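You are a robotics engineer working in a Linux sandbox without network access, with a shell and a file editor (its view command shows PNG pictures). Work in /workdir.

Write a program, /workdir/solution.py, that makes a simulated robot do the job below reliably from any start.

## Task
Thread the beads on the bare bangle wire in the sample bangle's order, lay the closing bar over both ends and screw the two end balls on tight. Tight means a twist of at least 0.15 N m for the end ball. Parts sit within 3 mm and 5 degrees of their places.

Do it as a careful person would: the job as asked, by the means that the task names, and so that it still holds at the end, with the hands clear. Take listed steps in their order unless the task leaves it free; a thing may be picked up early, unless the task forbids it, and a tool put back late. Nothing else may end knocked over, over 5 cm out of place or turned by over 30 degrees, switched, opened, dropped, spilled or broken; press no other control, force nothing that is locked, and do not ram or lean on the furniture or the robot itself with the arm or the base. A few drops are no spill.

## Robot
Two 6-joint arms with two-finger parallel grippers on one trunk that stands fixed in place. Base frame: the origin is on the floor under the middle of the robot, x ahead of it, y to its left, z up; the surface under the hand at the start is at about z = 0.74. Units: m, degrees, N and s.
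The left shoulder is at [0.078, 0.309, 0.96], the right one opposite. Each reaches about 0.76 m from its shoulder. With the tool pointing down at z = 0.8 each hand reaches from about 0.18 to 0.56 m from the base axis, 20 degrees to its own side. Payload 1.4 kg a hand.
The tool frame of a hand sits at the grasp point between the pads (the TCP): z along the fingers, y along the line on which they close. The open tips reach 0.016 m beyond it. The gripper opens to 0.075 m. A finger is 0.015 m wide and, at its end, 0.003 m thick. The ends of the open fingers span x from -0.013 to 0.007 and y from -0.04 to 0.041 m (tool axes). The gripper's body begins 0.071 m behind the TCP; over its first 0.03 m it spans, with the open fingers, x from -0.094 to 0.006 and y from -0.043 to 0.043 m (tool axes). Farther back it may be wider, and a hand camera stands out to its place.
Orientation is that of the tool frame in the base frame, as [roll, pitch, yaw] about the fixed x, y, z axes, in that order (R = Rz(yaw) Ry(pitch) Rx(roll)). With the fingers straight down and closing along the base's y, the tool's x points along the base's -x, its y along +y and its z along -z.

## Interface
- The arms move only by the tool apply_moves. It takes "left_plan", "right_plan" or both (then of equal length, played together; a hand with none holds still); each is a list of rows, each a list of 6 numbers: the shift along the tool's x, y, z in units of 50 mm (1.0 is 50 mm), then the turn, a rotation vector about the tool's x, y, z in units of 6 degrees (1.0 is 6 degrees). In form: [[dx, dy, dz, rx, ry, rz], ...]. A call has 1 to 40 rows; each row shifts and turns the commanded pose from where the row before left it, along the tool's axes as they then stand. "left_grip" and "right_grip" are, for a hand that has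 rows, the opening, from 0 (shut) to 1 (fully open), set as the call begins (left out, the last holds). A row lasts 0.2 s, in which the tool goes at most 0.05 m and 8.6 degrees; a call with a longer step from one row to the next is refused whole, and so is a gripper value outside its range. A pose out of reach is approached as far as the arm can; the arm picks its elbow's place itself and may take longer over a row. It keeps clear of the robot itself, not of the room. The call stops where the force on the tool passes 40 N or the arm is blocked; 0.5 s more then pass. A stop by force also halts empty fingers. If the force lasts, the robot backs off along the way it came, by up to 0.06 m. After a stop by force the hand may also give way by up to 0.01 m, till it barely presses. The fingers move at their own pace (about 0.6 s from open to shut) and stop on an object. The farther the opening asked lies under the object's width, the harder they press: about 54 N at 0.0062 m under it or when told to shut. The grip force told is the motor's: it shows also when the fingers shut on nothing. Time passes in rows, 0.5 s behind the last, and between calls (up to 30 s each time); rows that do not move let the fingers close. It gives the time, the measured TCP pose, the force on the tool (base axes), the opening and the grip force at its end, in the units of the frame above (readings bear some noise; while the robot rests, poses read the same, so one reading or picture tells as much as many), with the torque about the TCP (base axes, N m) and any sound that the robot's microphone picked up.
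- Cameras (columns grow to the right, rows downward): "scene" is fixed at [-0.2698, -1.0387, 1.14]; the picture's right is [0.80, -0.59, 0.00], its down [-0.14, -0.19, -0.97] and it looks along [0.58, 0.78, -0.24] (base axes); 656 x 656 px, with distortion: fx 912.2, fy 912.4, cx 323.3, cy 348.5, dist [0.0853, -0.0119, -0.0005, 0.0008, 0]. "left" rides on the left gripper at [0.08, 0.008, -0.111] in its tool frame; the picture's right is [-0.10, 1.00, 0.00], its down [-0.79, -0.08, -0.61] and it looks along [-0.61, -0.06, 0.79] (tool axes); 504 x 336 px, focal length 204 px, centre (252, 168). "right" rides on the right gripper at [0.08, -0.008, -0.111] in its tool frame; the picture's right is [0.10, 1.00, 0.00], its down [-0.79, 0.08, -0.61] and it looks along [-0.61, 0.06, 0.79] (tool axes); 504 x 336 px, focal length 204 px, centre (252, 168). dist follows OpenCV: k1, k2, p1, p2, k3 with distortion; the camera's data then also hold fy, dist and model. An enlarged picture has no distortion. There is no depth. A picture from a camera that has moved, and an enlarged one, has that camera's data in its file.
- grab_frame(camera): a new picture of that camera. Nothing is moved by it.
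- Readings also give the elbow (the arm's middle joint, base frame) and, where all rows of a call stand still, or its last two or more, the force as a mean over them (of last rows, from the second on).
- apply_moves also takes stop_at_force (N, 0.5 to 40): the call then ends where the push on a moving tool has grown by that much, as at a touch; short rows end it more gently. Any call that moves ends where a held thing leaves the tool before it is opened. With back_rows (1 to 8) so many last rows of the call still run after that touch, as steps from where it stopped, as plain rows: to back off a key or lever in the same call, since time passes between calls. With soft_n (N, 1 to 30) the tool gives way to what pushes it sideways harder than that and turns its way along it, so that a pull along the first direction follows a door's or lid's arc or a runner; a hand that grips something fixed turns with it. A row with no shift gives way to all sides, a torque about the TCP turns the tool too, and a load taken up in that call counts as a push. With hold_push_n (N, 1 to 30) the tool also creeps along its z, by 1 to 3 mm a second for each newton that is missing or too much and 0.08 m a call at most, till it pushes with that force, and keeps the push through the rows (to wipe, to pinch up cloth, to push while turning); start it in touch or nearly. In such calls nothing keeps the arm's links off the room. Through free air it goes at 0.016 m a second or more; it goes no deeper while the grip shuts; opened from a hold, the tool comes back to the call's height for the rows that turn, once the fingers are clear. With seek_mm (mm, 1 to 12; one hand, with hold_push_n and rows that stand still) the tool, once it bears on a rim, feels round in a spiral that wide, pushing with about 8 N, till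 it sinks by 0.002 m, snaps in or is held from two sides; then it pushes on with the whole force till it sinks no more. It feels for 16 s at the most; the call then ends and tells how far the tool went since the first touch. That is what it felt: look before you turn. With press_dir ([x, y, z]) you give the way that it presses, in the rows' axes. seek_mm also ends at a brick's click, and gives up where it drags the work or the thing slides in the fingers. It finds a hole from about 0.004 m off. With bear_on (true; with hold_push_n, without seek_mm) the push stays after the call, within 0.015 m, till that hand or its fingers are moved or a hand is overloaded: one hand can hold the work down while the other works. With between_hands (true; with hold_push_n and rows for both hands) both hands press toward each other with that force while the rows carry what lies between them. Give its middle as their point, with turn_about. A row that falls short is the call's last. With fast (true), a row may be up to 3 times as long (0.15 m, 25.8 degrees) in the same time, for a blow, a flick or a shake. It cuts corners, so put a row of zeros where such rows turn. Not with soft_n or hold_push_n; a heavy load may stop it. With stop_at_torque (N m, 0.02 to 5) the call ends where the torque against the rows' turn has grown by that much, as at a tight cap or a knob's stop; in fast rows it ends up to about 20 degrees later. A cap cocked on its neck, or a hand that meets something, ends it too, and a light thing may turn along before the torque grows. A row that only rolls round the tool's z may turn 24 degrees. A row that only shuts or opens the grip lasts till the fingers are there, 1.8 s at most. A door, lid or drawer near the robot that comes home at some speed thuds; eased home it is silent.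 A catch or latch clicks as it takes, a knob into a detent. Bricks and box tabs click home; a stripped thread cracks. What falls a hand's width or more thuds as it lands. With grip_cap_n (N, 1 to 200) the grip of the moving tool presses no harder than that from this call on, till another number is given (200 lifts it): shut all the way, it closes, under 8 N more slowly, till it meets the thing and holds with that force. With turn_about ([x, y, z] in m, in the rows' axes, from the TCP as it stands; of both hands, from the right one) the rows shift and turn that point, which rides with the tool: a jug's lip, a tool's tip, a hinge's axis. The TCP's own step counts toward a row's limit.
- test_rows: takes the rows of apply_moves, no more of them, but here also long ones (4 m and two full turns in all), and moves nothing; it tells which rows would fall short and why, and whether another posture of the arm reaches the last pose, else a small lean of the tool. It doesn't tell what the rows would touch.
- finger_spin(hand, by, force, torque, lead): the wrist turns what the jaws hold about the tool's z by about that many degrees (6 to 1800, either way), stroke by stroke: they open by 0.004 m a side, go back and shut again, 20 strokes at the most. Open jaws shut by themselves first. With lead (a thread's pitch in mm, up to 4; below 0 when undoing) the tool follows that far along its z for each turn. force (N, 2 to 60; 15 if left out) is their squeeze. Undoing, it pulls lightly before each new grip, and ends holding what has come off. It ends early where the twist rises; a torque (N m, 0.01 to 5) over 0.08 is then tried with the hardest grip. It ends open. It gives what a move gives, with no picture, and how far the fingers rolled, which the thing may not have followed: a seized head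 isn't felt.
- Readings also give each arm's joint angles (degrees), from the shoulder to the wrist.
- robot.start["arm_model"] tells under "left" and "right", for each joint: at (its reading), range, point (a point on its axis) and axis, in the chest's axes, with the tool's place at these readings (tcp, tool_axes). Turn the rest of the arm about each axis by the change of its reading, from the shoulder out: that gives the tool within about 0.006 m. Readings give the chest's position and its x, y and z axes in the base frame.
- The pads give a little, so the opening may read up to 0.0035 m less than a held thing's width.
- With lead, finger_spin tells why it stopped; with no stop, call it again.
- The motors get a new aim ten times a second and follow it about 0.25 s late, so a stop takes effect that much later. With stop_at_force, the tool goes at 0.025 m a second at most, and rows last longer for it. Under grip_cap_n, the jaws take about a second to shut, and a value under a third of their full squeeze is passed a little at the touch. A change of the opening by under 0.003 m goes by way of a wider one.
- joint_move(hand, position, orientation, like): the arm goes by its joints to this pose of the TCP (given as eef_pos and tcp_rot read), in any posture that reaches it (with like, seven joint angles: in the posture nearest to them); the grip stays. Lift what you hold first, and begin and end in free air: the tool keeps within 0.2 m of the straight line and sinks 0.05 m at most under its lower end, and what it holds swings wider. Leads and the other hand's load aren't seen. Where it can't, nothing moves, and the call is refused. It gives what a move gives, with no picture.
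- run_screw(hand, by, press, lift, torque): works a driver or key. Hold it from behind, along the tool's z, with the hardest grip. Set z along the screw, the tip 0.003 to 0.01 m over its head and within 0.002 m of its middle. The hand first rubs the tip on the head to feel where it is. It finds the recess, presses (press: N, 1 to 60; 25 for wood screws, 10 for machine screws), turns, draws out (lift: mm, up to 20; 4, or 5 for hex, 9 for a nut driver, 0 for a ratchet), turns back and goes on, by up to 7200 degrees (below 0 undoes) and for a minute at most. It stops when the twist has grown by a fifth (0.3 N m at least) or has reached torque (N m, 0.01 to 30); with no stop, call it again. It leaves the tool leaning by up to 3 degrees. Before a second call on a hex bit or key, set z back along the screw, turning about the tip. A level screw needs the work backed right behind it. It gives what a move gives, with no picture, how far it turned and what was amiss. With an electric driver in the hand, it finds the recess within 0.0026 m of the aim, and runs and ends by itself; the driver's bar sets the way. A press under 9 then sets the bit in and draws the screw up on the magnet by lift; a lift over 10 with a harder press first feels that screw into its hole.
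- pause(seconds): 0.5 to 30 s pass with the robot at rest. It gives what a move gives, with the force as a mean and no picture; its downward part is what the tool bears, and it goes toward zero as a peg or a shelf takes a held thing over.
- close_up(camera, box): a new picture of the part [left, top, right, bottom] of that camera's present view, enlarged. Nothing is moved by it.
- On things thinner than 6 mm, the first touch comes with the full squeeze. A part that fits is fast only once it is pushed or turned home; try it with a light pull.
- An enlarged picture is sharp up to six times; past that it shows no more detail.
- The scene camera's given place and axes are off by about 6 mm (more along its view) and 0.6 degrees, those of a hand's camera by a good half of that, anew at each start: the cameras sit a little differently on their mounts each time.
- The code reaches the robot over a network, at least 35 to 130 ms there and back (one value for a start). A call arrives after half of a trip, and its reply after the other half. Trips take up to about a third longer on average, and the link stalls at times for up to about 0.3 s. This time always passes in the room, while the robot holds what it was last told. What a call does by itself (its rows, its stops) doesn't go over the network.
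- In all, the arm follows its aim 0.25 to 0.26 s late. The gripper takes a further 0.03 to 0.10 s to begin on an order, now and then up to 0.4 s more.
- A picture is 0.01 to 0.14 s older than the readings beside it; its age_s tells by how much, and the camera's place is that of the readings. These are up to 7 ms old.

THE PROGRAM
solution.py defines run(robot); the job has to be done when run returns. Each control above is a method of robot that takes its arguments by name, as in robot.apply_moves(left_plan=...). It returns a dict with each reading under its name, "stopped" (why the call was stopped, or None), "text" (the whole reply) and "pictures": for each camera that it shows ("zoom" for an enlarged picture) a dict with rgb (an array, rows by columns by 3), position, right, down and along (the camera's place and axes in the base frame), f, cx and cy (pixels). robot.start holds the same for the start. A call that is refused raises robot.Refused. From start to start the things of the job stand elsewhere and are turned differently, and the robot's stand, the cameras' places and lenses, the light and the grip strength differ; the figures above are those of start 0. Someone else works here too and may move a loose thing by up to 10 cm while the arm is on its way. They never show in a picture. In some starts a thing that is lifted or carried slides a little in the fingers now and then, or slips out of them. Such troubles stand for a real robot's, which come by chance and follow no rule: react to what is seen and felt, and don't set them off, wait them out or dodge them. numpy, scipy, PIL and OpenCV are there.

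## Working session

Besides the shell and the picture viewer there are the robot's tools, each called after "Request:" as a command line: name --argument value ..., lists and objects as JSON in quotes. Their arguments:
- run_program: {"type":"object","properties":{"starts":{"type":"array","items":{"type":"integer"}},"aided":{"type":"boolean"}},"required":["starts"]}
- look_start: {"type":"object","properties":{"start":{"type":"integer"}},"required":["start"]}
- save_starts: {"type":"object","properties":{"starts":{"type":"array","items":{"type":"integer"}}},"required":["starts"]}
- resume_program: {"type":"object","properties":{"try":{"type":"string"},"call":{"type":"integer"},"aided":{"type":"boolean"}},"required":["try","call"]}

Start 0 reads:
clock: 0.0
left_eef_pos: [0.2829, 0.4316, 1.0017]
left_tcp_rot: [178.8, -0.3, -179.9]
left_force: [-0.3, -0.3, -0.4]
left_moment: [0.02, 0.02, -0.01]
left_width: 0.075
left_gripper_force: 0.1
left_joint angles: [-25.6, 5.5, 0.0, 94.0, 80.3, 91.2, -25.5]
left_elbow: [0.101, 0.319, 1.223]
right_eef_pos: [0.3206, -0.2312, 1.0036]
right_tcp_rot: [179.6, 0.3, 179.9]
right_force: [0.1, 0.2, 0.0]
right_moment: [-0.02, 0.03, -0.01]
right_width: 0.075
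right_gripper_force: 0.0
right_joint angles: [12.5, 8.6, 0.0, 89.9, 81.1, 89.6, 12.6]
right_elbow: [0.1179, -0.2871, 1.221]
chest position: [0.0002, 0.0001, 0.9601]
chest axes: [[1.0, 0.0, 0.0], [0.0, 1.0, 0.0], [0.0, 0.0, 1.0]]
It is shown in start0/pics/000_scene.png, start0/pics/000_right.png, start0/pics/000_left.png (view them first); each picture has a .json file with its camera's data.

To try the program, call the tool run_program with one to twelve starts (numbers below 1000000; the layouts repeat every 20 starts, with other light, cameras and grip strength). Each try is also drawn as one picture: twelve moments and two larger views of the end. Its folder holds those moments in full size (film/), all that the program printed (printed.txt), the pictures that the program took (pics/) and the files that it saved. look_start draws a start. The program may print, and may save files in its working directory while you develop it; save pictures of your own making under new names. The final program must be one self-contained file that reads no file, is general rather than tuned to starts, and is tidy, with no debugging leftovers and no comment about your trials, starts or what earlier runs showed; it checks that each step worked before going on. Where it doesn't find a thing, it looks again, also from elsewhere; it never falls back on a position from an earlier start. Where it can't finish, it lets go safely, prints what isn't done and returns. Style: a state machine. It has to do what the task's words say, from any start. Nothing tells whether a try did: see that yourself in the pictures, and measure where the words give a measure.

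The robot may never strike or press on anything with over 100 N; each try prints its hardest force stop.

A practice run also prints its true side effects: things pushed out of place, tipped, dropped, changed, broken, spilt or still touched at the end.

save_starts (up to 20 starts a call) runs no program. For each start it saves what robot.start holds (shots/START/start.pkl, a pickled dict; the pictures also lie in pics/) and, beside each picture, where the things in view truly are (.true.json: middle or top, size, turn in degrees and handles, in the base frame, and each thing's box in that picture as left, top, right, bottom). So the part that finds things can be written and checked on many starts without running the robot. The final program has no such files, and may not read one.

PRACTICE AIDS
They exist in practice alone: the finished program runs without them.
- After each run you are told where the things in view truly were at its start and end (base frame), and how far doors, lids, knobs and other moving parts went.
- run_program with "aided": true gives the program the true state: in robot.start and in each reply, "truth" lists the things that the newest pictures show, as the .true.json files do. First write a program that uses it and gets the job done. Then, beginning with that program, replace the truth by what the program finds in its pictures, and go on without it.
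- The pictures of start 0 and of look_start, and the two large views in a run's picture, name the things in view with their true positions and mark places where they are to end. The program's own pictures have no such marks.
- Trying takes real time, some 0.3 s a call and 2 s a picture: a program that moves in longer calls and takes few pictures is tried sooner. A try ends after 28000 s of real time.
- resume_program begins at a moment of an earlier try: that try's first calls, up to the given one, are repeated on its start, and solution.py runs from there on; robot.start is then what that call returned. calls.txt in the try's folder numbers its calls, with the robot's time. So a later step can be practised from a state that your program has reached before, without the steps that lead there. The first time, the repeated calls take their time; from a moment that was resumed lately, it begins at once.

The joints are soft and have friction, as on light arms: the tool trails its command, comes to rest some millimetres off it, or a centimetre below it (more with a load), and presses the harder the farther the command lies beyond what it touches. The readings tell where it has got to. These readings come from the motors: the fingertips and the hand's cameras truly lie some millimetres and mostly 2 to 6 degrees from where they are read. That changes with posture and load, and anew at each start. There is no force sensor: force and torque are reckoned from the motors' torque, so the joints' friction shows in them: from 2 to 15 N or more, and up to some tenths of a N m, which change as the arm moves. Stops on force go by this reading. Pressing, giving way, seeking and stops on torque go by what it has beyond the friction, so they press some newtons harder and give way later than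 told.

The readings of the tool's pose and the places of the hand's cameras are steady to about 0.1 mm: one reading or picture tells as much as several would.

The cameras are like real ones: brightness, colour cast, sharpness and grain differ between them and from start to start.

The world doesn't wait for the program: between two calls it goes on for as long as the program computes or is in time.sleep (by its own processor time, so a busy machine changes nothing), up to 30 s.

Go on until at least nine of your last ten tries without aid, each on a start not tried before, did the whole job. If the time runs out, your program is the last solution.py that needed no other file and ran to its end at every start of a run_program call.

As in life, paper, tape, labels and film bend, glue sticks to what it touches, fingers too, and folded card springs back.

```bash
cd /workdir && ls -laR . | head -50 && cat start0/pics/*.json; nproc; free -g; python3 -c "import cv2, numpy, scipy; print(cv2.__version__, numpy.__version__, scipy.__version__)"
```

```text
.:
total 16
drwxr-xr-x  4 agent agent 4096 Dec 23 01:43 .
drwxr-xr-x 22 root  root  4096 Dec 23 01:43 ..
drwxr-xr-x  2 agent agent 4096 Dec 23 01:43 pics
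drwxr-xr-x  3 agent agent 4096 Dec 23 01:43 start0

./pics:
total 8
drwxr-xr-x 2 agent agent 4096 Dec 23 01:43 .
drwxr-xr-x 4 agent agent 4096 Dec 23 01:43 ..

./start0:
total 12
drwxr-xr-x 3 agent agent 4096 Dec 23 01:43 .
drwxr-xr-x 4 agent agent 4096 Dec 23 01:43 ..
drwxr-xr-x 2 agent agent 4096 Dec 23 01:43 pics

./start0/pics:
total 1140
drwxr-xr-x 2 agent agent   4096 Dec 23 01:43 .
drwxr-xr-x 3 agent agent   4096 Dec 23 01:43 ..
-rw-r--r-- 1 agent agent    198 Jan  1  1970 000_left.json
-rw-r--r-- 1 agent agent 206429 Jan  1  1970 000_left.png
-rw-r--r-- 1 agent agent    198 Jan  1  1970 000_right.json
-rw-r--r-- 1 agent agent 282650 Jan  1  1970 000_right.png
-rw-r--r-- 1 agent agent    277 Jan  1  1970 000_scene.json
-rw-r--r-- 1 agent agent 649197 Jan  1  1970 000_scene.png
{"position": [0.204, 0.4362, 1.1131], "right": [0.0952, 0.9953, 0.0201], "down": [0.7907, -0.0878, 0.6058], "along": [0.6047, -0.0418, -0.7954], "f": 204.5, "cx": 252.0, "cy": 168.0, "age_s": 0.108}{"position": [0.2396, -0.2406, 1.1138], "right": [-0.0973, 0.9952, 0.007], "down": [0.7833, 0.0722, 0.6174], "along": [0.6139, 0.0655, -0.7867], "f": 204.5, "cx": 252.0, "cy": 168.0, "age_s": 0.113}{"position": [-0.2698, -1.0387, 1.14], "right": [0.8038, -0.5949, 0.0], "down": [-0.1438, -0.1943, -0.9703], "along": [0.5773, 0.7799, -0.2418], "f": 912.2, "cx": 323.3, "cy": 348.5, "fy": 912.4, "dist": [0.0853, -0.0119, -0.0005, 0.0008, 0], "model": "radial", "age_s": 0.131}2
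               total        used        free      shared  buff/cache   available
Mem:               3           0           3           0           0           3
Swap:              0           0           0
4.12.0 2.3.5 1.16.1
```

View /workdir/start0/pics/000_scene.png

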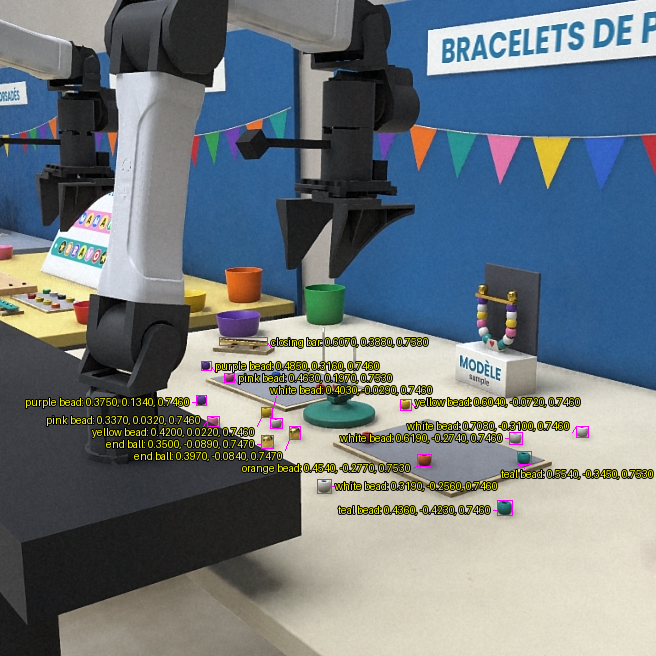

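View /workdir/start0/pics/000_right.png

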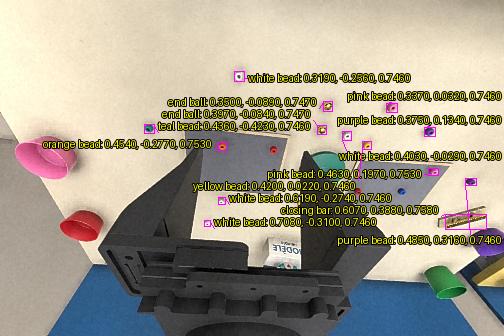

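View /workdir/start0/pics/000_left.png

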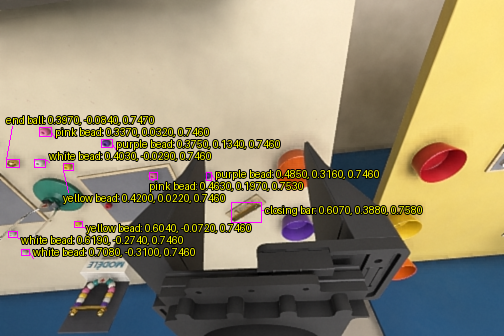

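Request:
save_starts --starts '[0,1,2,3,4,5,6,7,8,9,10,11,12,13,14,15,16,17,18,19]'

```text
shots/0: start.pkl, pics/000_scene.true.json, pics/000_right.true.json, pics/000_left.true.json
shots/1: start.pkl, pics/000_scene.true.json, pics/000_right.true.json, pics/000_left.true.json
shots/2: start.pkl, pics/000_scene.true.json, pics/000_right.true.json, pics/000_left.true.json
shots/3: start.pkl, pics/000_scene.true.json, pics/000_right.true.json, pics/000_left.true.json
shots/4: start.pkl, pics/000_scene.true.json, pics/000_right.true.json, pics/000_left.true.json
shots/5: start.pkl, pics/000_scene.true.json, pics/000_right.true.json, pics/000_left.true.json
shots/6: start.pkl, pics/000_scene.true.json, pics/000_right.true.json, pics/000_left.true.json
shots/7: start.pkl, pics/000_scene.true.json, pics/000_right.true.json, pics/000_left.true.json
shots/8: start.pkl, pics/000_scene.true.json, pics/000_right.true.json, pics/000_left.true.json
shots/9: start.pkl, pics/000_scene.true.json, pics/000_right.true.json, pics/000_left.true.json
shots/10: start.pkl, pics/000_scene.true.json, pics/000_right.true.json, pics/000_left.true.json
shots/11: start.pkl, pics/000_scene.true.json, pics/000_right.true.json, pics/000_left.true.json
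shots/12: start.pkl, pics/000_scene.true.json, pics/000_right.true.json, pics/000_left.true.json
shots/13: start.pkl, pics/000_scene.true.json, pics/000_right.true.json, pics/000_left.true.json
shots/14: start.pkl, pics/000_scene.true.json, pics/000_right.true.json, pics/000_left.true.json
shots/15: start.pkl, pics/000_scene.true.json, pics/000_right.true.json, pics/000_left.true.json
shots/16: start.pkl, pics/000_scene.true.json, pics/000_right.true.json, pics/000_left.true.json
shots/17: start.pkl, pics/000_scene.true.json, pics/000_right.true.json, pics/000_left.true.json
shots/18: start.pkl, pics/000_scene.true.json, pics/000_right.true.json, pics/000_left.true.json
shots/19: start.pkl, pics/000_scene.true.json, pics/000_right.true.json, pics/000_left.true.json
```

Request:
look_start --start 0

```text
clock: 0.0
left_eef_pos: [0.2829, 0.4316, 1.0017]
left_tcp_rot: [178.8, -0.3, -179.9]
left_force: [-0.3, -0.3, -0.4]
left_moment: [0.02, 0.02, -0.01]
left_width: 0.075
left_gripper_force: 0.1
left_joint angles: [-25.6, 5.5, 0.0, 94.0, 80.3, 91.2, -25.5]
left_elbow: [0.101, 0.319, 1.223]
right_eef_pos: [0.3206, -0.2312, 1.0036]
right_tcp_rot: [179.6, 0.3, 179.9]
right_force: [0.1, 0.2, 0.0]
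right_moment: [-0.02, 0.03, -0.01]
right_width: 0.075
right_gripper_force: 0.0
right_joint angles: [12.5, 8.6, 0.0, 89.9, 81.1, 89.6, 12.6]
right_elbow: [0.1179, -0.2871, 1.221]
chest position: [0.0002, 0.0001, 0.9601]
chest axes: [[1.0, 0.0, 0.0], [0.0, 1.0, 0.0], [0.0, 0.0, 1.0]]
pictures: runs/002_start0/pics/000_scene.png, runs/002_start0/pics/000_right.png, runs/002_start0/pics/000_left.png
```

```bash
cd /workdir && ls shots/0/pics && cat shots/0/pics/000_scene.true.json && python3 -c "
import pickle
s=pickle.load(open('shots/0/start.pkl','rb'))
for k,v in s.items():
    if k=='pictures':
        for c,p in v.items(): print(c,{a:(b if a!='rgb' else b.shape) for a,b in p.items()})
    else: print(k,v)
"
```

```text
000_left.json
000_left.png
000_left.true.json
000_right.json
000_right.png
000_right.true.json
000_scene.json
000_scene.png
000_scene.true.json
{"time_s": 0.0, "things": [{"name": "teal bead", "centre": [0.436, -0.423, 0.746], "size": [0.016, 0.016, 0.012], "yaw": 170.0, "tilt": 0, "foot_top_z": [0.74, 0.752], "box": [497, 500, 512, 515]}, {"name": "white bead", "centre": [0.319, -0.256, 0.746], "size": [0.016, 0.016, 0.012], "yaw": -151.0, "tilt": 0, "foot_top_z": [0.74, 0.752], "box": [317, 479, 331, 493]}, {"name": "pink bead", "centre": [0.463, 0.197, 0.753], "size": [0.016, 0.016, 0.012], "yaw": -137.0, "tilt": 0, "foot_top_z": [0.747, 0.759], "box": [224, 373, 234, 382]}, {"name": "yellow bead", "centre": [0.604, -0.072, 0.746], "size": [0.016, 0.016, 0.012], "yaw": -130.0, "tilt": 0, "foot_top_z": [0.74, 0.752], "box": [400, 399, 411, 410]}, {"name": "white bead", "centre": [0.708, -0.31, 0.746], "size": [0.016, 0.016, 0.012], "yaw": 76.0, "tilt": 0, "foot_top_z": [0.74, 0.752], "box": [576, 426, 588, 437]}, {"name": "purple bead", "centre": [0.375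, 0.134, 0.746], "size": [0.016, 0.016, 0.012], "yaw": 119.0, "tilt": 0, "foot_top_z": [0.74, 0.752], "box": [196, 395, 206, 405]}, {"name": "teal bead", "centre": [0.554, -0.345, 0.753], "size": [0.016, 0.016, 0.012], "yaw": 118.0, "tilt": 0, "foot_top_z": [0.747, 0.759], "box": [517, 451, 531, 464]}, {"name": "white bead", "centre": [0.403, -0.029, 0.746], "size": [0.016, 0.016, 0.012], "yaw": 104.0, "tilt": 0, "foot_top_z": [0.74, 0.752], "box": [270, 418, 282, 428]}, {"name": "pink bead", "centre": [0.337, 0.032, 0.746], "size": [0.016, 0.016, 0.012], "yaw": -112.0, "tilt": 0, "foot_top_z": [0.74, 0.752], "box": [207, 416, 219, 426]}, {"name": "yellow bead", "centre": [0.42, 0.022, 0.746], "size": [0.016, 0.016, 0.012], "yaw": 65.0, "tilt": 0, "foot_top_z": [0.74, 0.752], "box": [261, 407, 272, 417]}, {"name": "white bead", "centre": [0.619, -0.274, 0.746], "size": [0.016, 0.016, 0.012], "yaw": -125.0, "tilt": 180, "foot_top_z": [0.74, 0.752], "box": [509, 432, 522, 444]}, {"name": "purple bead", "centre": [0.485, 0.316, 0.746], "size": [0.016, 0.016, 0.012], "yaw": 163.0, "tilt": 0, "foot_top_z": [0.74, 0.752], "box": [201, 361, 211, 370]}, {"name": "closing bar", "centre": [0.607, 0.388, 0.758], "size": [0.092, 0.016, 0.005], "yaw": -56.0, "tilt": 0, "foot_top_z": [0.756, 0.761], "box": [219, 337, 267, 345]}, {"name": "end ball", "centre": [0.397, -0.084, 0.747], "size": [0.016, 0.016, 0.015], "yaw": -155.0, "tilt": 0, "foot_top_z": [0.74, 0.755], "box": [289, 426, 300, 439]}, {"name": "end ball", "centre": [0.35, -0.089, 0.747], "size": [0.016, 0.016, 0.015], "yaw": -29.0, "tilt": 0, "foot_top_z": [0.74, 0.755], "box": [261, 435, 273, 448]}, {"name": "orange bead", "centre": [0.454, -0.277, 0.753], "size": [0.016, 0.016, 0.012], "yaw": -90.0, "tilt": 0, "foot_top_z":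 [0.747, 0.759], "box": [417, 454, 431, 466]}]}stopped None
text clock: 0.0
left_eef_pos: [0.2829, 0.4316, 1.0017]
left_tcp_rot: [178.8, -0.3, -179.9]
left_force: [-0.3, -0.3, -0.4]
left_moment: [0.02, 0.02, -0.01]
left_width: 0.075
left_gripper_force: 0.1
left_joint angles: [-25.6, 5.5, 0.0, 94.0, 80.3, 91.2, -25.5]
left_elbow: [0.101, 0.319, 1.223]
right_eef_pos: [0.3206, -0.2312, 1.0036]
right_tcp_rot: [179.6, 0.3, 179.9]
right_force: [0.1, 0.2, 0.0]
right_moment: [-0.02, 0.03, -0.01]
right_width: 0.075
right_gripper_force: 0.0
right_joint angles: [12.5, 8.6, 0.0, 89.9, 81.1, 89.6, 12.6]
right_elbow: [0.1179, -0.2871, 1.221]
chest position: [0.0002, 0.0001, 0.9601]
chest axes: [[1.0, 0.0, 0.0], [0.0, 1.0, 0.0], [0.0, 0.0, 1.0]]
clock 0.0
left_eef_pos [0.2829, 0.4316, 1.0017]
left_tcp_rot [178.8, -0.3, -179.9]
left_force [-0.3, -0.3, -0.4]
left_moment [0.02, 0.02, -0.01]
left_width 0.075
left_gripper_force 0.1
left_joint angles [-25.6, 5.5, 0.0, 94.0, 80.3, 91.2, -25.5]
left_elbow [0.101, 0.319, 1.223]
right_eef_pos [0.3206, -0.2312, 1.0036]
right_tcp_rot [179.6, 0.3, 179.9]
right_force [0.1, 0.2, 0.0]
right_moment [-0.02, 0.03, -0.01]
right_width 0.075
right_gripper_force 0.0
right_joint angles [12.5, 8.6, 0.0, 89.9, 81.1, 89.6, 12.6]
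right_elbow [0.1179, -0.2871, 1.221]
chest position [0.0002, 0.0001, 0.9601]
chest axes [[1.0, 0.0, 0.0], [0.0, 1.0, 0.0], [0.0, 0.0, 1.0]]
scene {'position': array([-0.2698, -1.0387,  1.14  ]), 'right': array([ 0.8038, -0.5949,  0.    ]), 'down': array([-0.1438, -0.1943, -0.9703]), 'along': array([ 0.5773,  0.7799, -0.2418]), 'f': 912.2, 'cx': 323.3, 'cy': 348.5, 'fy': 912.4, 'dist': array([ 0.0853, -0.0119, -0.0005,  0.0008,  0.    ]), 'model': 'radial', 'age_s': 0.131, 'rgb': (656, 656, 3)}
right {'position': array([ 0.2396, -0.2406,  1.1138]), 'right': array([-0.0973,  0.9952,  0.007 ]), 'down': array([0.7833, 0.0722, 0.6174]), 'along': array([ 0.6139,  0.0655, -0.7867]), 'f': 204.5, 'cx': 252.0, 'cy': 168.0, 'age_s': 0.113, 'rgb': (336, 504, 3)}
left {'position': array([0.204 , 0.4362, 1.1131]), 'right': array([0.0952, 0.9953, 0.0201]), 'down': array([ 0.7907, -0.0878,  0.6058]), 'along': array([ 0.6047, -0.0418, -0.7954]), 'f': 204.5, 'cx': 252.0, 'cy': 168.0, 'age_s': 0.108, 'rgb': (336, 504, 3)}
arm_model {'left': {'at': [-25.57, 5.46, 0.0, 94.0, 80.34, 91.22, -25.47], 'range': [[-148.0, 173.0], [-88.0, 118.0], [0.0, 0.0], [2.0, 175.0], [-88.0, 88.0], [2.0, 178.0], [-118.0, 118.0]], 'point': [[0.06, 0.3, -0.0409], [0.0781, 0.3086, 0.0], [0.0781, 0.3086, 0.0], [0.1007, 0.3195, 0.2628], [0.3276, 0.428, 0.2817], [0.3634, 0.4452, 0.2079], [0.3276, 0.4289, 0.1724]], 'axis': [[0.0, 0.0, -1.0], [-0.4317, 0.902, 0.0], [0.0, 0.0, 0.0], [-0.4317, 0.902, 0.0], [-0.4317, 0.902, 0.0], [0.902, 0.4317, 0.0035], [0.006, -0.0207, 0.9998]], 'slides': [False, False, False, False, False, False, False], 'tcp': [0.2828, 0.4315, 0.0417], 'tool_axes': [[-1.0, -0.0019, 0.006], [-0.0017, 0.9998, 0.0207], [-0.006, 0.0207, -0.9998]]}, 'right': {'at': [12.53, 8.62, 0.0, 89.88, 81.09, 89.63,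 12.6], 'range': [[-148.0, 173.0], [-88.0, 118.0], [0.0, 0.0], [2.0, 175.0], [-88.0, 88.0], [2.0, 178.0], [-118.0, 118.0]], 'point': [[0.06, -0.3, -0.0409], [0.0795, -0.2956, 0.0], [0.0795, -0.2956, 0.0], [0.1182, -0.287, 0.261], [0.3634, -0.2326, 0.2841], [0.4024, -0.2239, 0.2104], [0.3641, -0.2322, 0.1748]], 'axis': [[0.0, 0.0, 1.0], [-0.2169, 0.9762, 0.0], [0.0, 0.0, 0.0], [-0.2169, 0.9762, 0.0], [-0.2169, 0.9762, 0.0], [-0.9762, -0.2169, -0.0072], [0.0056, 0.0078, -1.0]], 'slides': [False, False, False, False, False, False, False], 'tcp': [0.3208, -0.2311, 0.0436], 'tool_axes': [[-1.0, 0.0012, -0.0056], [0.0012, 1.0, 0.0078], [0.0056, 0.0078, -1.0]]}}
```

View /workdir/shots/0/pics/000_scene.png

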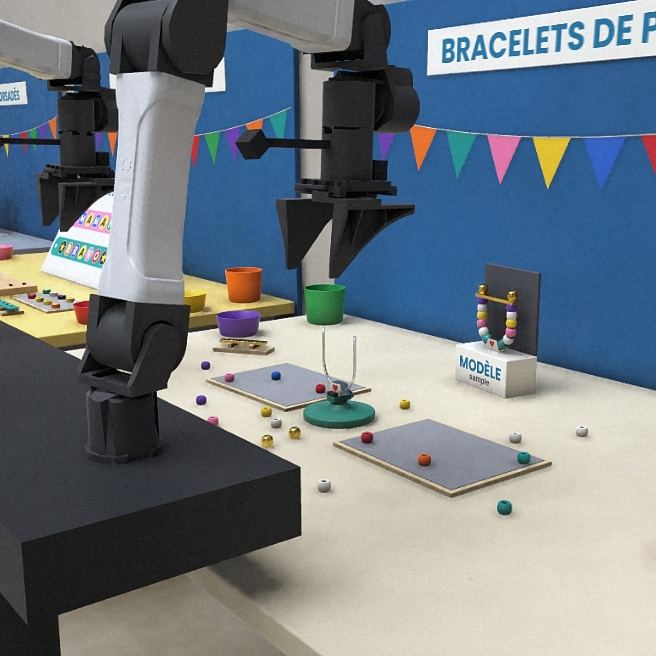

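```bash
cd /workdir && mkdir -p tmp && python3 -c "
import cv2,numpy as np
for k in range(2):
    ims=[cv2.resize(cv2.imread(f'shots/{i}/pics/000_scene.png'),(492,492),interpolation=cv2.INTER_AREA) for i in range(k*10,k*10+10)]
    for i,im in enumerate(ims): cv2.putText(im,str(k*10+i),(5,480),0,1,(0,0,255),2)
    ims+= [np.zeros_like(ims[0])]*2
    cv2.imwrite(f'tmp/m{k}.jpg',np.vstack([np.hstack(ims[r*4:r*4+4]) for r in range(3)]))
"
python3 -c "
import json,pickle,numpy as np
for i in range(20):
    th={}
    for c in ['scene','left','right']:
        for t in json.load(open(f'shots/{i}/pics/000_{c}.true.json'))['things']:
            th[(t['name'],tuple(t['centre']))]=t
    s=pickle.load(open(f'shots/{i}/start.pkl','rb'))
    print(i,s['pictures']['scene']['position'],s['pictures']['scene']['along'],s['pictures']['scene']['f'],s['pictures']['left']['f'],s['pictures']['right']['f'],s['left_eef_pos'],s['right_eef_pos'],s['chest position'])
    print('   ',' | '.join(f\"{t['name'].replace(' bead','')} {t['centre'][0]},{t['centre'][1]},{t['centre'][2]}\"+(f' T{t[\"tilt\"]}' if t['tilt'] not in(0,180) else '')+(f' y{t[\"yaw\"]}' if 'bead' not in t['name'] and 'ball' not in t['name'] else '') for t in th.values()))
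"
```

```text
0 [-0.2698 -1.0387  1.14  ] [ 0.5773  0.7799 -0.2418] 912.2 204.5 204.5 [0.2829, 0.4316, 1.0017] [0.3206, -0.2312, 1.0036] [0.0002, 0.0001, 0.9601]
    teal 0.436,-0.423,0.746 | white 0.319,-0.256,0.746 | pink 0.463,0.197,0.753 | yellow 0.604,-0.072,0.746 | white 0.708,-0.31,0.746 | purple 0.375,0.134,0.746 | teal 0.554,-0.345,0.753 | white 0.403,-0.029,0.746 | pink 0.337,0.032,0.746 | yellow 0.42,0.022,0.746 | white 0.619,-0.274,0.746 | purple 0.485,0.316,0.746 | closing bar 0.607,0.388,0.758 y-56.0 | end ball 0.397,-0.084,0.747 | end ball 0.35,-0.089,0.747 | orange 0.454,-0.277,0.753
1 [0.4348 0.8091 1.3885] [ 0.0904 -0.8012 -0.5915] 691.0 204.5 204.5 [0.2829, 0.4341, 1.0008] [0.2953, -0.1559, 1.0034] [0.0, 0.0, 0.96]
    teal 0.531,-0.195,0.753 | white 0.351,-0.433,0.746 | pink 0.382,0.038,0.746 | yellow 0.391,-0.218,0.746 | white 0.577,-0.106,0.746 | purple 0.65,-0.038,0.746 | teal 0.462,-0.466,0.746 | white 0.746,0.225,0.746 | pink 0.692,0.32,0.746 | yellow 0.579,0.14,0.753 | white 0.696,-0.121,0.746 | purple 0.443,0.304,0.746 | closing bar 0.505,0.366,0.758 y-109.0 | end ball 0.395,0.164,0.747 | end ball 0.346,-0.208,0.747 | red 0.451,-0.171,0.753
2 [ 0.1187 -1.2259  1.211 ] [ 0.2778  0.9156 -0.2906] 912.2 204.5 204.5 [0.2806, 0.1823, 1.0034] [0.2712, -0.4457, 1.0021] [-0.0002, -0.0, 0.9598]
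    teal 0.415,-0.102,0.746 | white 0.303,-0.26,0.746 | pink 0.421,0.224,0.753 | yellow 0.358,-0.059,0.746 | white 0.297,-0.166,0.746 | purple 0.468,0.228,0.753 | teal 0.571,-0.233,0.753 | white 0.32,-0.004,0.746 | pink 0.326,0.132,0.746 | yellow 0.376,0.276,0.746 | white 0.682,-0.108,0.746 | purple 0.613,-0.006,0.746 | closing bar 0.522,0.387,0.758 y-103.0 | end ball 0.613,-0.084,0.747 | end ball 0.613,-0.181,0.747 | blue 0.497,0.179,0.753
3 [0.1255 0.9336 1.3213] [ 0.3911 -0.7689 -0.5058] 758.1 204.5 204.5 [0.3076, 0.2408, 1.0039] [0.2865, -0.4233, 1.0025] [0.0001, 0.0, 0.9601]
    teal 0.566,-0.222,0.753 | white 0.55,-0.026,0.748 T90 | pink 0.624,0.532,0.746 | yellow 0.656,0.073,0.746 | white 0.368,-0.022,0.746 | purple 0.365,-0.064,0.746 | teal 0.323,-0.113,0.746 | white 0.514,0.133,0.753 | pink 0.383,0.022,0.746 | yellow 0.385,0.307,0.746 | white 0.445,-0.123,0.753 | purple 0.613,0.301,0.753 | closing bar 0.488,0.434,0.758 y-85.0 | end ball 0.284,0.125,0.747 | end ball 0.56,-0.117,0.754 | bare bangle wire 0.498,0.05,0.821 y-90.0
4 [0.4844 1.0257 1.247 ] [-0.0015 -0.8915 -0.453 ] 705.6 204.5 204.5 [0.2194, 0.5041, 1.0032] [0.2653, -0.0615, 1.0036] [-0.0001, -0.0, 0.9601]
    teal 0.369,0.212,0.746 | white 0.3,-0.166,0.746 | pink 0.704,0.399,0.746 | yellow 0.65,-0.141,0.746 | white 0.469,-0.039,0.753 | purple 0.648,0.485,0.746 | teal 0.358,-0.187,0.746 | white 0.692,0.169,0.746 | pink 0.451,0.461,0.746 | yellow 0.518,0.177,0.746 | white 0.399,0.075,0.746 | purple 0.304,0.224,0.746 | closing bar 0.541,0.534,0.758 y-94.0 | end ball 0.46,0.279,0.754 | end ball 0.418,0.13,0.747 | red 0.434,-0.027,0.753
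5 [0.4536 0.9109 1.1401] [-0.0791 -0.9437 -0.3213] 778.4 204.5 204.5 [0.2902, 0.4146, 1.0023] [0.3196, -0.2734, 1.0054] [-0.0, 0.0, 0.9601]
    teal 0.373,-0.335,0.746 | white 0.343,-0.434,0.746 | pink 0.251,0.072,0.746 | yellow 0.471,-0.443,0.746 | white 0.651,-0.049,0.746 | purple 0.435,0.326,0.746 | teal 0.309,-0.086,0.746 | white 0.36,0.131,0.746 | pink 0.546,0.2,0.753 | yellow 0.68,-0.1,0.746 | white 0.599,-0.278,0.753 | purple 0.549,0.251,0.753 | closing bar 0.568,0.362,0.758 y-74.0 | end ball 0.372,0.302,0.747 | end ball 0.54,-0.294,0.754 | orange 0.467,-0.274,0.753
6 [0.1747 0.2371 1.7661] [ 0.3266 -0.1965 -0.9245] 801.6 204.5 204.5 [0.2741, 0.4441, 1.0015] [0.2989, -0.155, 1.0053] [-0.0001, 0.0, 0.96]
    teal 0.59,-0.29,0.753 | white 0.373,-0.279,0.746 | pink 0.803,0.261,0.746 | yellow 0.585,-0.199,0.753 | white 0.59,-0.127,0.748 T90 | purple 0.477,0.047,0.753 | teal 0.414,-0.057,0.746 | white 0.46,0.299,0.746 | pink 0.507,0.116,0.753 | yellow 0.345,-0.068,0.746 | white 0.372,-0.325,0.746 | purple 0.668,0.042,0.746 | closing bar 0.464,0.391,0.758 y-102.0 | end ball 0.378,0.1,0.747 | end ball 0.385,-0.147,0.747 | red 0.488,-0.175,0.753
7 [ 0.082  -0.6782  1.4973] [ 0.4275  0.549  -0.7182] 788.3 204.5 204.5 [0.2792, 0.4407, 1.0045] [0.2907, -0.1678, 1.0031] [0.0001, 0.0001, 0.9599]
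    teal 0.308,-0.237,0.746 | white 0.576,-0.255,0.753 | pink 0.415,-0.024,0.746 | yellow 0.69,-0.328,0.746 | white 0.682,0.015,0.746 | purple 0.352,0.317,0.746 | teal 0.368,-0.297,0.746 | white 0.714,0.062,0.746 | pink 0.346,0.002,0.746 | yellow 0.408,0.223,0.746 | white 0.496,-0.344,0.753 | purple 0.581,0.09,0.753 | closing bar 0.417,0.389,0.758 y-104.0 | end ball 0.506,0.019,0.748 T90 | end ball 0.592,-0.11,0.747 | red 0.451,-0.171,0.753
8 [ 0.0538 -0.8143  1.1273] [ 0.493   0.8287 -0.265 ] 848.3 204.5 204.5 [0.2642, 0.0732, 1.0038] [0.2852, -0.1736, 1.0036] [0.0001, -0.0002, 0.9601]
    teal 0.54,-0.381,0.746 | white 0.413,-0.04,0.746 | pink 0.585,0.287,0.746 | yellow 0.498,-0.282,0.753 | white 0.398,-0.206,0.746 | purple 0.464,0.276,0.748 T104 | teal 0.619,-0.044,0.746 | white 0.634,0.012,0.746 | pink 0.419,0.11,0.753 | yellow 0.3,-0.033,0.746 | white 0.649,-0.159,0.746 | purple 0.577,0.044,0.753 | closing bar 0.438,0.377,0.758 y-105.0 | end ball 0.272,0.119,0.747 | end ball 0.29,-0.166,0.747 | red 0.463,-0.156,0.753
9 [0.4834 0.8971 1.0761] [ 0.0201 -0.9695 -0.2441] 812.8 204.5 204.5 [0.2795, 0.437, 1.0024] [0.2407, -0.4864, 1.0034] [0.0001, -0.0001, 0.9599]
    teal 0.326,-0.239,0.746 | white 0.649,-0.292,0.746 | pink 0.4,0.0,0.746 | yellow 0.55,-0.228,0.753 | white 0.631,-0.342,0.746 | purple 0.676,0.252,0.746 | teal 0.302,-0.093,0.746 | white 0.284,0.085,0.746 | pink 0.604,-0.059,0.746 | yellow 0.601,-0.103,0.746 | white 0.555,-0.183,0.753 | purple 0.556,0.287,0.746 | closing bar 0.521,0.356,0.758 y-68.0 | end ball 0.322,0.062,0.747 | end ball 0.455,-0.397,0.747 | bead dish 0.478,0.516,0.76
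10 [ 0.2476 -0.8088  1.0894] [ 0.137   0.9629 -0.2326] 826.6 204.5 204.5 [0.2498, 0.4748, 1.0281] [0.2609, -0.0829, 1.0257] [-0.0, -0.0003, 0.9598]
    teal 0.49,-0.086,0.753 | white 0.501,0.003,0.753 | pink 0.355,0.268,0.746 | yellow 0.47,-0.205,0.753 | white 0.254,0.038,0.746 | purple 0.657,0.394,0.746 | teal 0.51,-0.245,0.746 | white 0.477,0.28,0.753 | pink 0.303,0.274,0.746 | yellow 0.336,0.141,0.746 | white 0.583,-0.09,0.753 | purple 0.631,0.226,0.746 | closing bar 0.544,0.48,0.758 y-129.0 | end ball 0.389,0.171,0.747 | end ball 0.391,0.046,0.747 | orange 0.454,-0.127,0.753
11 [0.4248 0.9615 1.2734] [ 0.0166 -0.8772 -0.4799] 704.9 204.5 204.5 [0.2999, 0.2563, 1.0251] [0.2634, -0.0705, 1.0037] [-0.0001, -0.0001, 0.9602]
    teal 0.66,0.061,0.746 | white 0.58,-0.337,0.746 | pink 0.282,0.326,0.746 | yellow 0.434,-0.237,0.753 | white 0.349,-0.018,0.746 | purple 0.38,0.297,0.746 | teal 0.582,0.086,0.746 | white 0.541,0.19,0.753 | pink 0.647,0.458,0.746 | yellow 0.433,0.212,0.748 T90 | white 0.363,-0.16,0.746 | purple 0.386,0.044,0.746 | closing bar 0.536,0.476,0.758 y-84.0 | end ball 0.591,0.229,0.754 | end ball 0.613,-0.033,0.747 | red 0.448,-0.069,0.753
12 [ 0.2058 -0.5637  1.7112] [ 0.2802  0.5247 -0.8039] 864.1 204.5 204.5 [0.3077, 0.1284, 1.0039] [0.2639, -0.4654, 1.0052] [0.0, -0.0001, 0.9598]
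    teal 0.639,-0.208,0.746 | white 0.535,-0.34,0.746 | pink 0.415,-0.05,0.746 | yellow 0.34,-0.218,0.746 | white 0.599,-0.079,0.753 | purple 0.433,0.436,0.746 | teal 0.579,-0.276,0.753 | white 0.392,0.088,0.746 | pink 0.335,0.227,0.746 | yellow 0.566,0.279,0.753 | white 0.356,0.038,0.746 | purple 0.669,0.007,0.746 | closing bar 0.555,0.436,0.758 y-88.0 | end ball 0.283,0.276,0.747 | end ball 0.608,-0.164,0.754 | bare bangle wire 0.498,0.0,0.821 y-90.0
13 [0.3204 0.311  1.7886] [ 0.1984 -0.307  -0.9308] 803.3 204.5 204.5 [0.259, 0.4629, 1.0012] [0.3018, -0.1425, 1.0036] [0.0001, 0.0, 0.96]
    teal 0.557,-0.28,0.753 | white 0.528,-0.167,0.753 | pink 0.301,0.158,0.746 | yellow 0.414,-0.053,0.746 | white 0.489,-0.297,0.753 | purple 0.355,-0.012,0.746 | teal 0.684,-0.074,0.746 | white 0.61,0.191,0.746 | pink 0.406,0.202,0.753 | yellow 0.724,0.149,0.746 | white 0.356,-0.103,0.746 | purple 0.323,0.196,0.746 | closing bar 0.51,0.328,0.758 y-83.0 | end ball 0.664,0.132,0.747 | end ball 0.652,-0.237,0.747 | red 0.449,-0.177,0.753
14 [-0.1412 -0.4066  1.6182] [ 0.5356  0.4991 -0.6812] 862.7 204.5 204.5 [0.3186, 0.2332, 1.0038] [0.2832, -0.431, 1.0028] [0.0, 0.0, 0.9601]
    teal 0.359,-0.016,0.746 | white 0.37,0.042,0.746 | pink 0.539,0.274,0.753 | yellow 0.395,0.091,0.746 | white 0.323,-0.279,0.746 | purple 0.489,0.31,0.753 | teal 0.521,-0.343,0.746 | white 0.23,0.183,0.746 | pink 0.615,0.122,0.746 | yellow 0.417,0.208,0.753 | white 0.636,-0.02,0.746 | purple 0.484,0.416,0.746 | closing bar 0.669,0.438,0.758 y-112.0 | end ball 0.763,0.118,0.747 | end ball 0.569,-0.169,0.754 | blue 0.495,0.275,0.753
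15 [0.4254 1.2579 1.1933] [-0.0233 -0.9688 -0.2467] 912.2 204.5 204.5 [0.262, 0.0826, 1.0038] [0.2704, -0.1964, 1.0344] [0.0, -0.0001, 0.9602]
    teal 0.374,-0.328,0.746 | white 0.685,-0.287,0.746 | pink 0.381,0.137,0.746 | yellow 0.634,-0.333,0.746 | white 0.396,-0.293,0.746 | purple 0.372,0.035,0.746 | teal 0.546,-0.368,0.753 | white 0.595,-0.099,0.746 | pink 0.681,-0.001,0.746 | yellow 0.335,0.213,0.746 | white 0.568,-0.404,0.753 | purple 0.585,-0.058,0.746 | closing bar 0.525,0.343,0.758 y-120.0 | end ball 0.292,-0.022,0.747 | end ball 0.378,-0.35,0.748 T90 | red 0.451,-0.221,0.753
16 [0.6562 1.3065 1.4033] [-0.1925 -0.8825 -0.429 ] 912.2 204.5 204.5 [0.326, 0.2243, 1.0036] [0.269, -0.0633, 1.0028] [0.0, -0.0, 0.9601]
    teal 0.354,-0.058,0.746 | white 0.44,-0.255,0.748 T29 | pink 0.32,0.416,0.746 | yellow 0.632,0.044,0.746 | white 0.29,-0.088,0.746 | purple 0.549,0.252,0.753 | teal 0.378,-0.144,0.746 | white 0.64,0.184,0.746 | pink 0.402,0.332,0.748 T90 | yellow 0.409,0.382,0.746 | white 0.541,-0.245,0.753 | purple 0.684,0.359,0.746 | closing bar 0.549,0.474,0.758 y-96.0 | end ball 0.284,0.128,0.747 | end ball 0.633,-0.064,0.747 | blue 0.501,0.277,0.753
17 [ 0.1518 -0.5046  1.7031] [ 0.2393  0.5266 -0.8158] 785.9 204.5 204.5 [0.2696, 0.4523, 1.0028] [0.2533, -0.4723, 1.0305] [-0.0001, 0.0, 0.9601]
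    teal 0.558,-0.238,0.753 | white 0.492,-0.4,0.746 | pink 0.67,0.069,0.746 | yellow 0.38,-0.147,0.746 | white 0.391,-0.013,0.746 | purple 0.429,-0.104,0.746 | teal 0.348,-0.32,0.746 | white 0.69,0.205,0.746 | pink 0.574,0.271,0.748 T90 | yellow 0.388,0.256,0.746 | white 0.463,-0.113,0.746 | purple 0.629,0.157,0.753 | closing bar 0.605,0.35,0.758 y-93.0 | end ball 0.434,0.114,0.747 | end ball 0.689,-0.193,0.747 | bead dish 0.528,0.516,0.76
18 [0.4714 0.896  1.219 ] [ 0.0032 -0.9082 -0.4186] 719.6 204.5 204.5 [0.2765, 0.4382, 1.0004] [0.322, -0.2283, 1.0037] [0.0002, 0.0, 0.96]
    teal 0.584,-0.463,0.746 | white 0.301,-0.238,0.746 | pink 0.335,0.245,0.746 | yellow 0.702,-0.06,0.746 | white 0.454,-0.402,0.746 | purple 0.522,0.141,0.753 | teal 0.51,-0.207,0.753 | white 0.464,0.132,0.753 | pink 0.348,0.392,0.746 | yellow 0.332,0.011,0.746 | white 0.317,-0.298,0.746 | purple 0.598,-0.009,0.746 | closing bar 0.538,0.392,0.758 y-113.0 | end ball 0.264,0.141,0.747 | end ball 0.521,-0.32,0.754 | red 0.451,-0.185,0.753
19 [ 0.4566 -0.6719  1.594 ] [ 0.0391  0.5761 -0.8164] 783.3 204.5 204.5 [0.3085, 0.1328, 1.0038] [0.3016, -0.1421, 1.0032] [-0.0, 0.0001, 0.96]
    teal 0.322,-0.183,0.746 | white 0.615,-0.286,0.746 | pink 0.374,0.198,0.746 | yellow 0.659,0.0,0.746 | white 0.32,-0.251,0.746 | purple 0.371,-0.082,0.746 | teal 0.549,-0.35,0.753 | white 0.602,-0.012,0.746 | pink 0.39,0.132,0.746 | yellow 0.398,0.376,0.746 | white 0.554,-0.416,0.746 | purple 0.326,0.236,0.746 | closing bar 0.558,0.377,0.758 y-57.0 | end ball 0.578,0.186,0.754 | end ball 0.653,-0.344,0.747 | red 0.451,-0.171,0.753
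```

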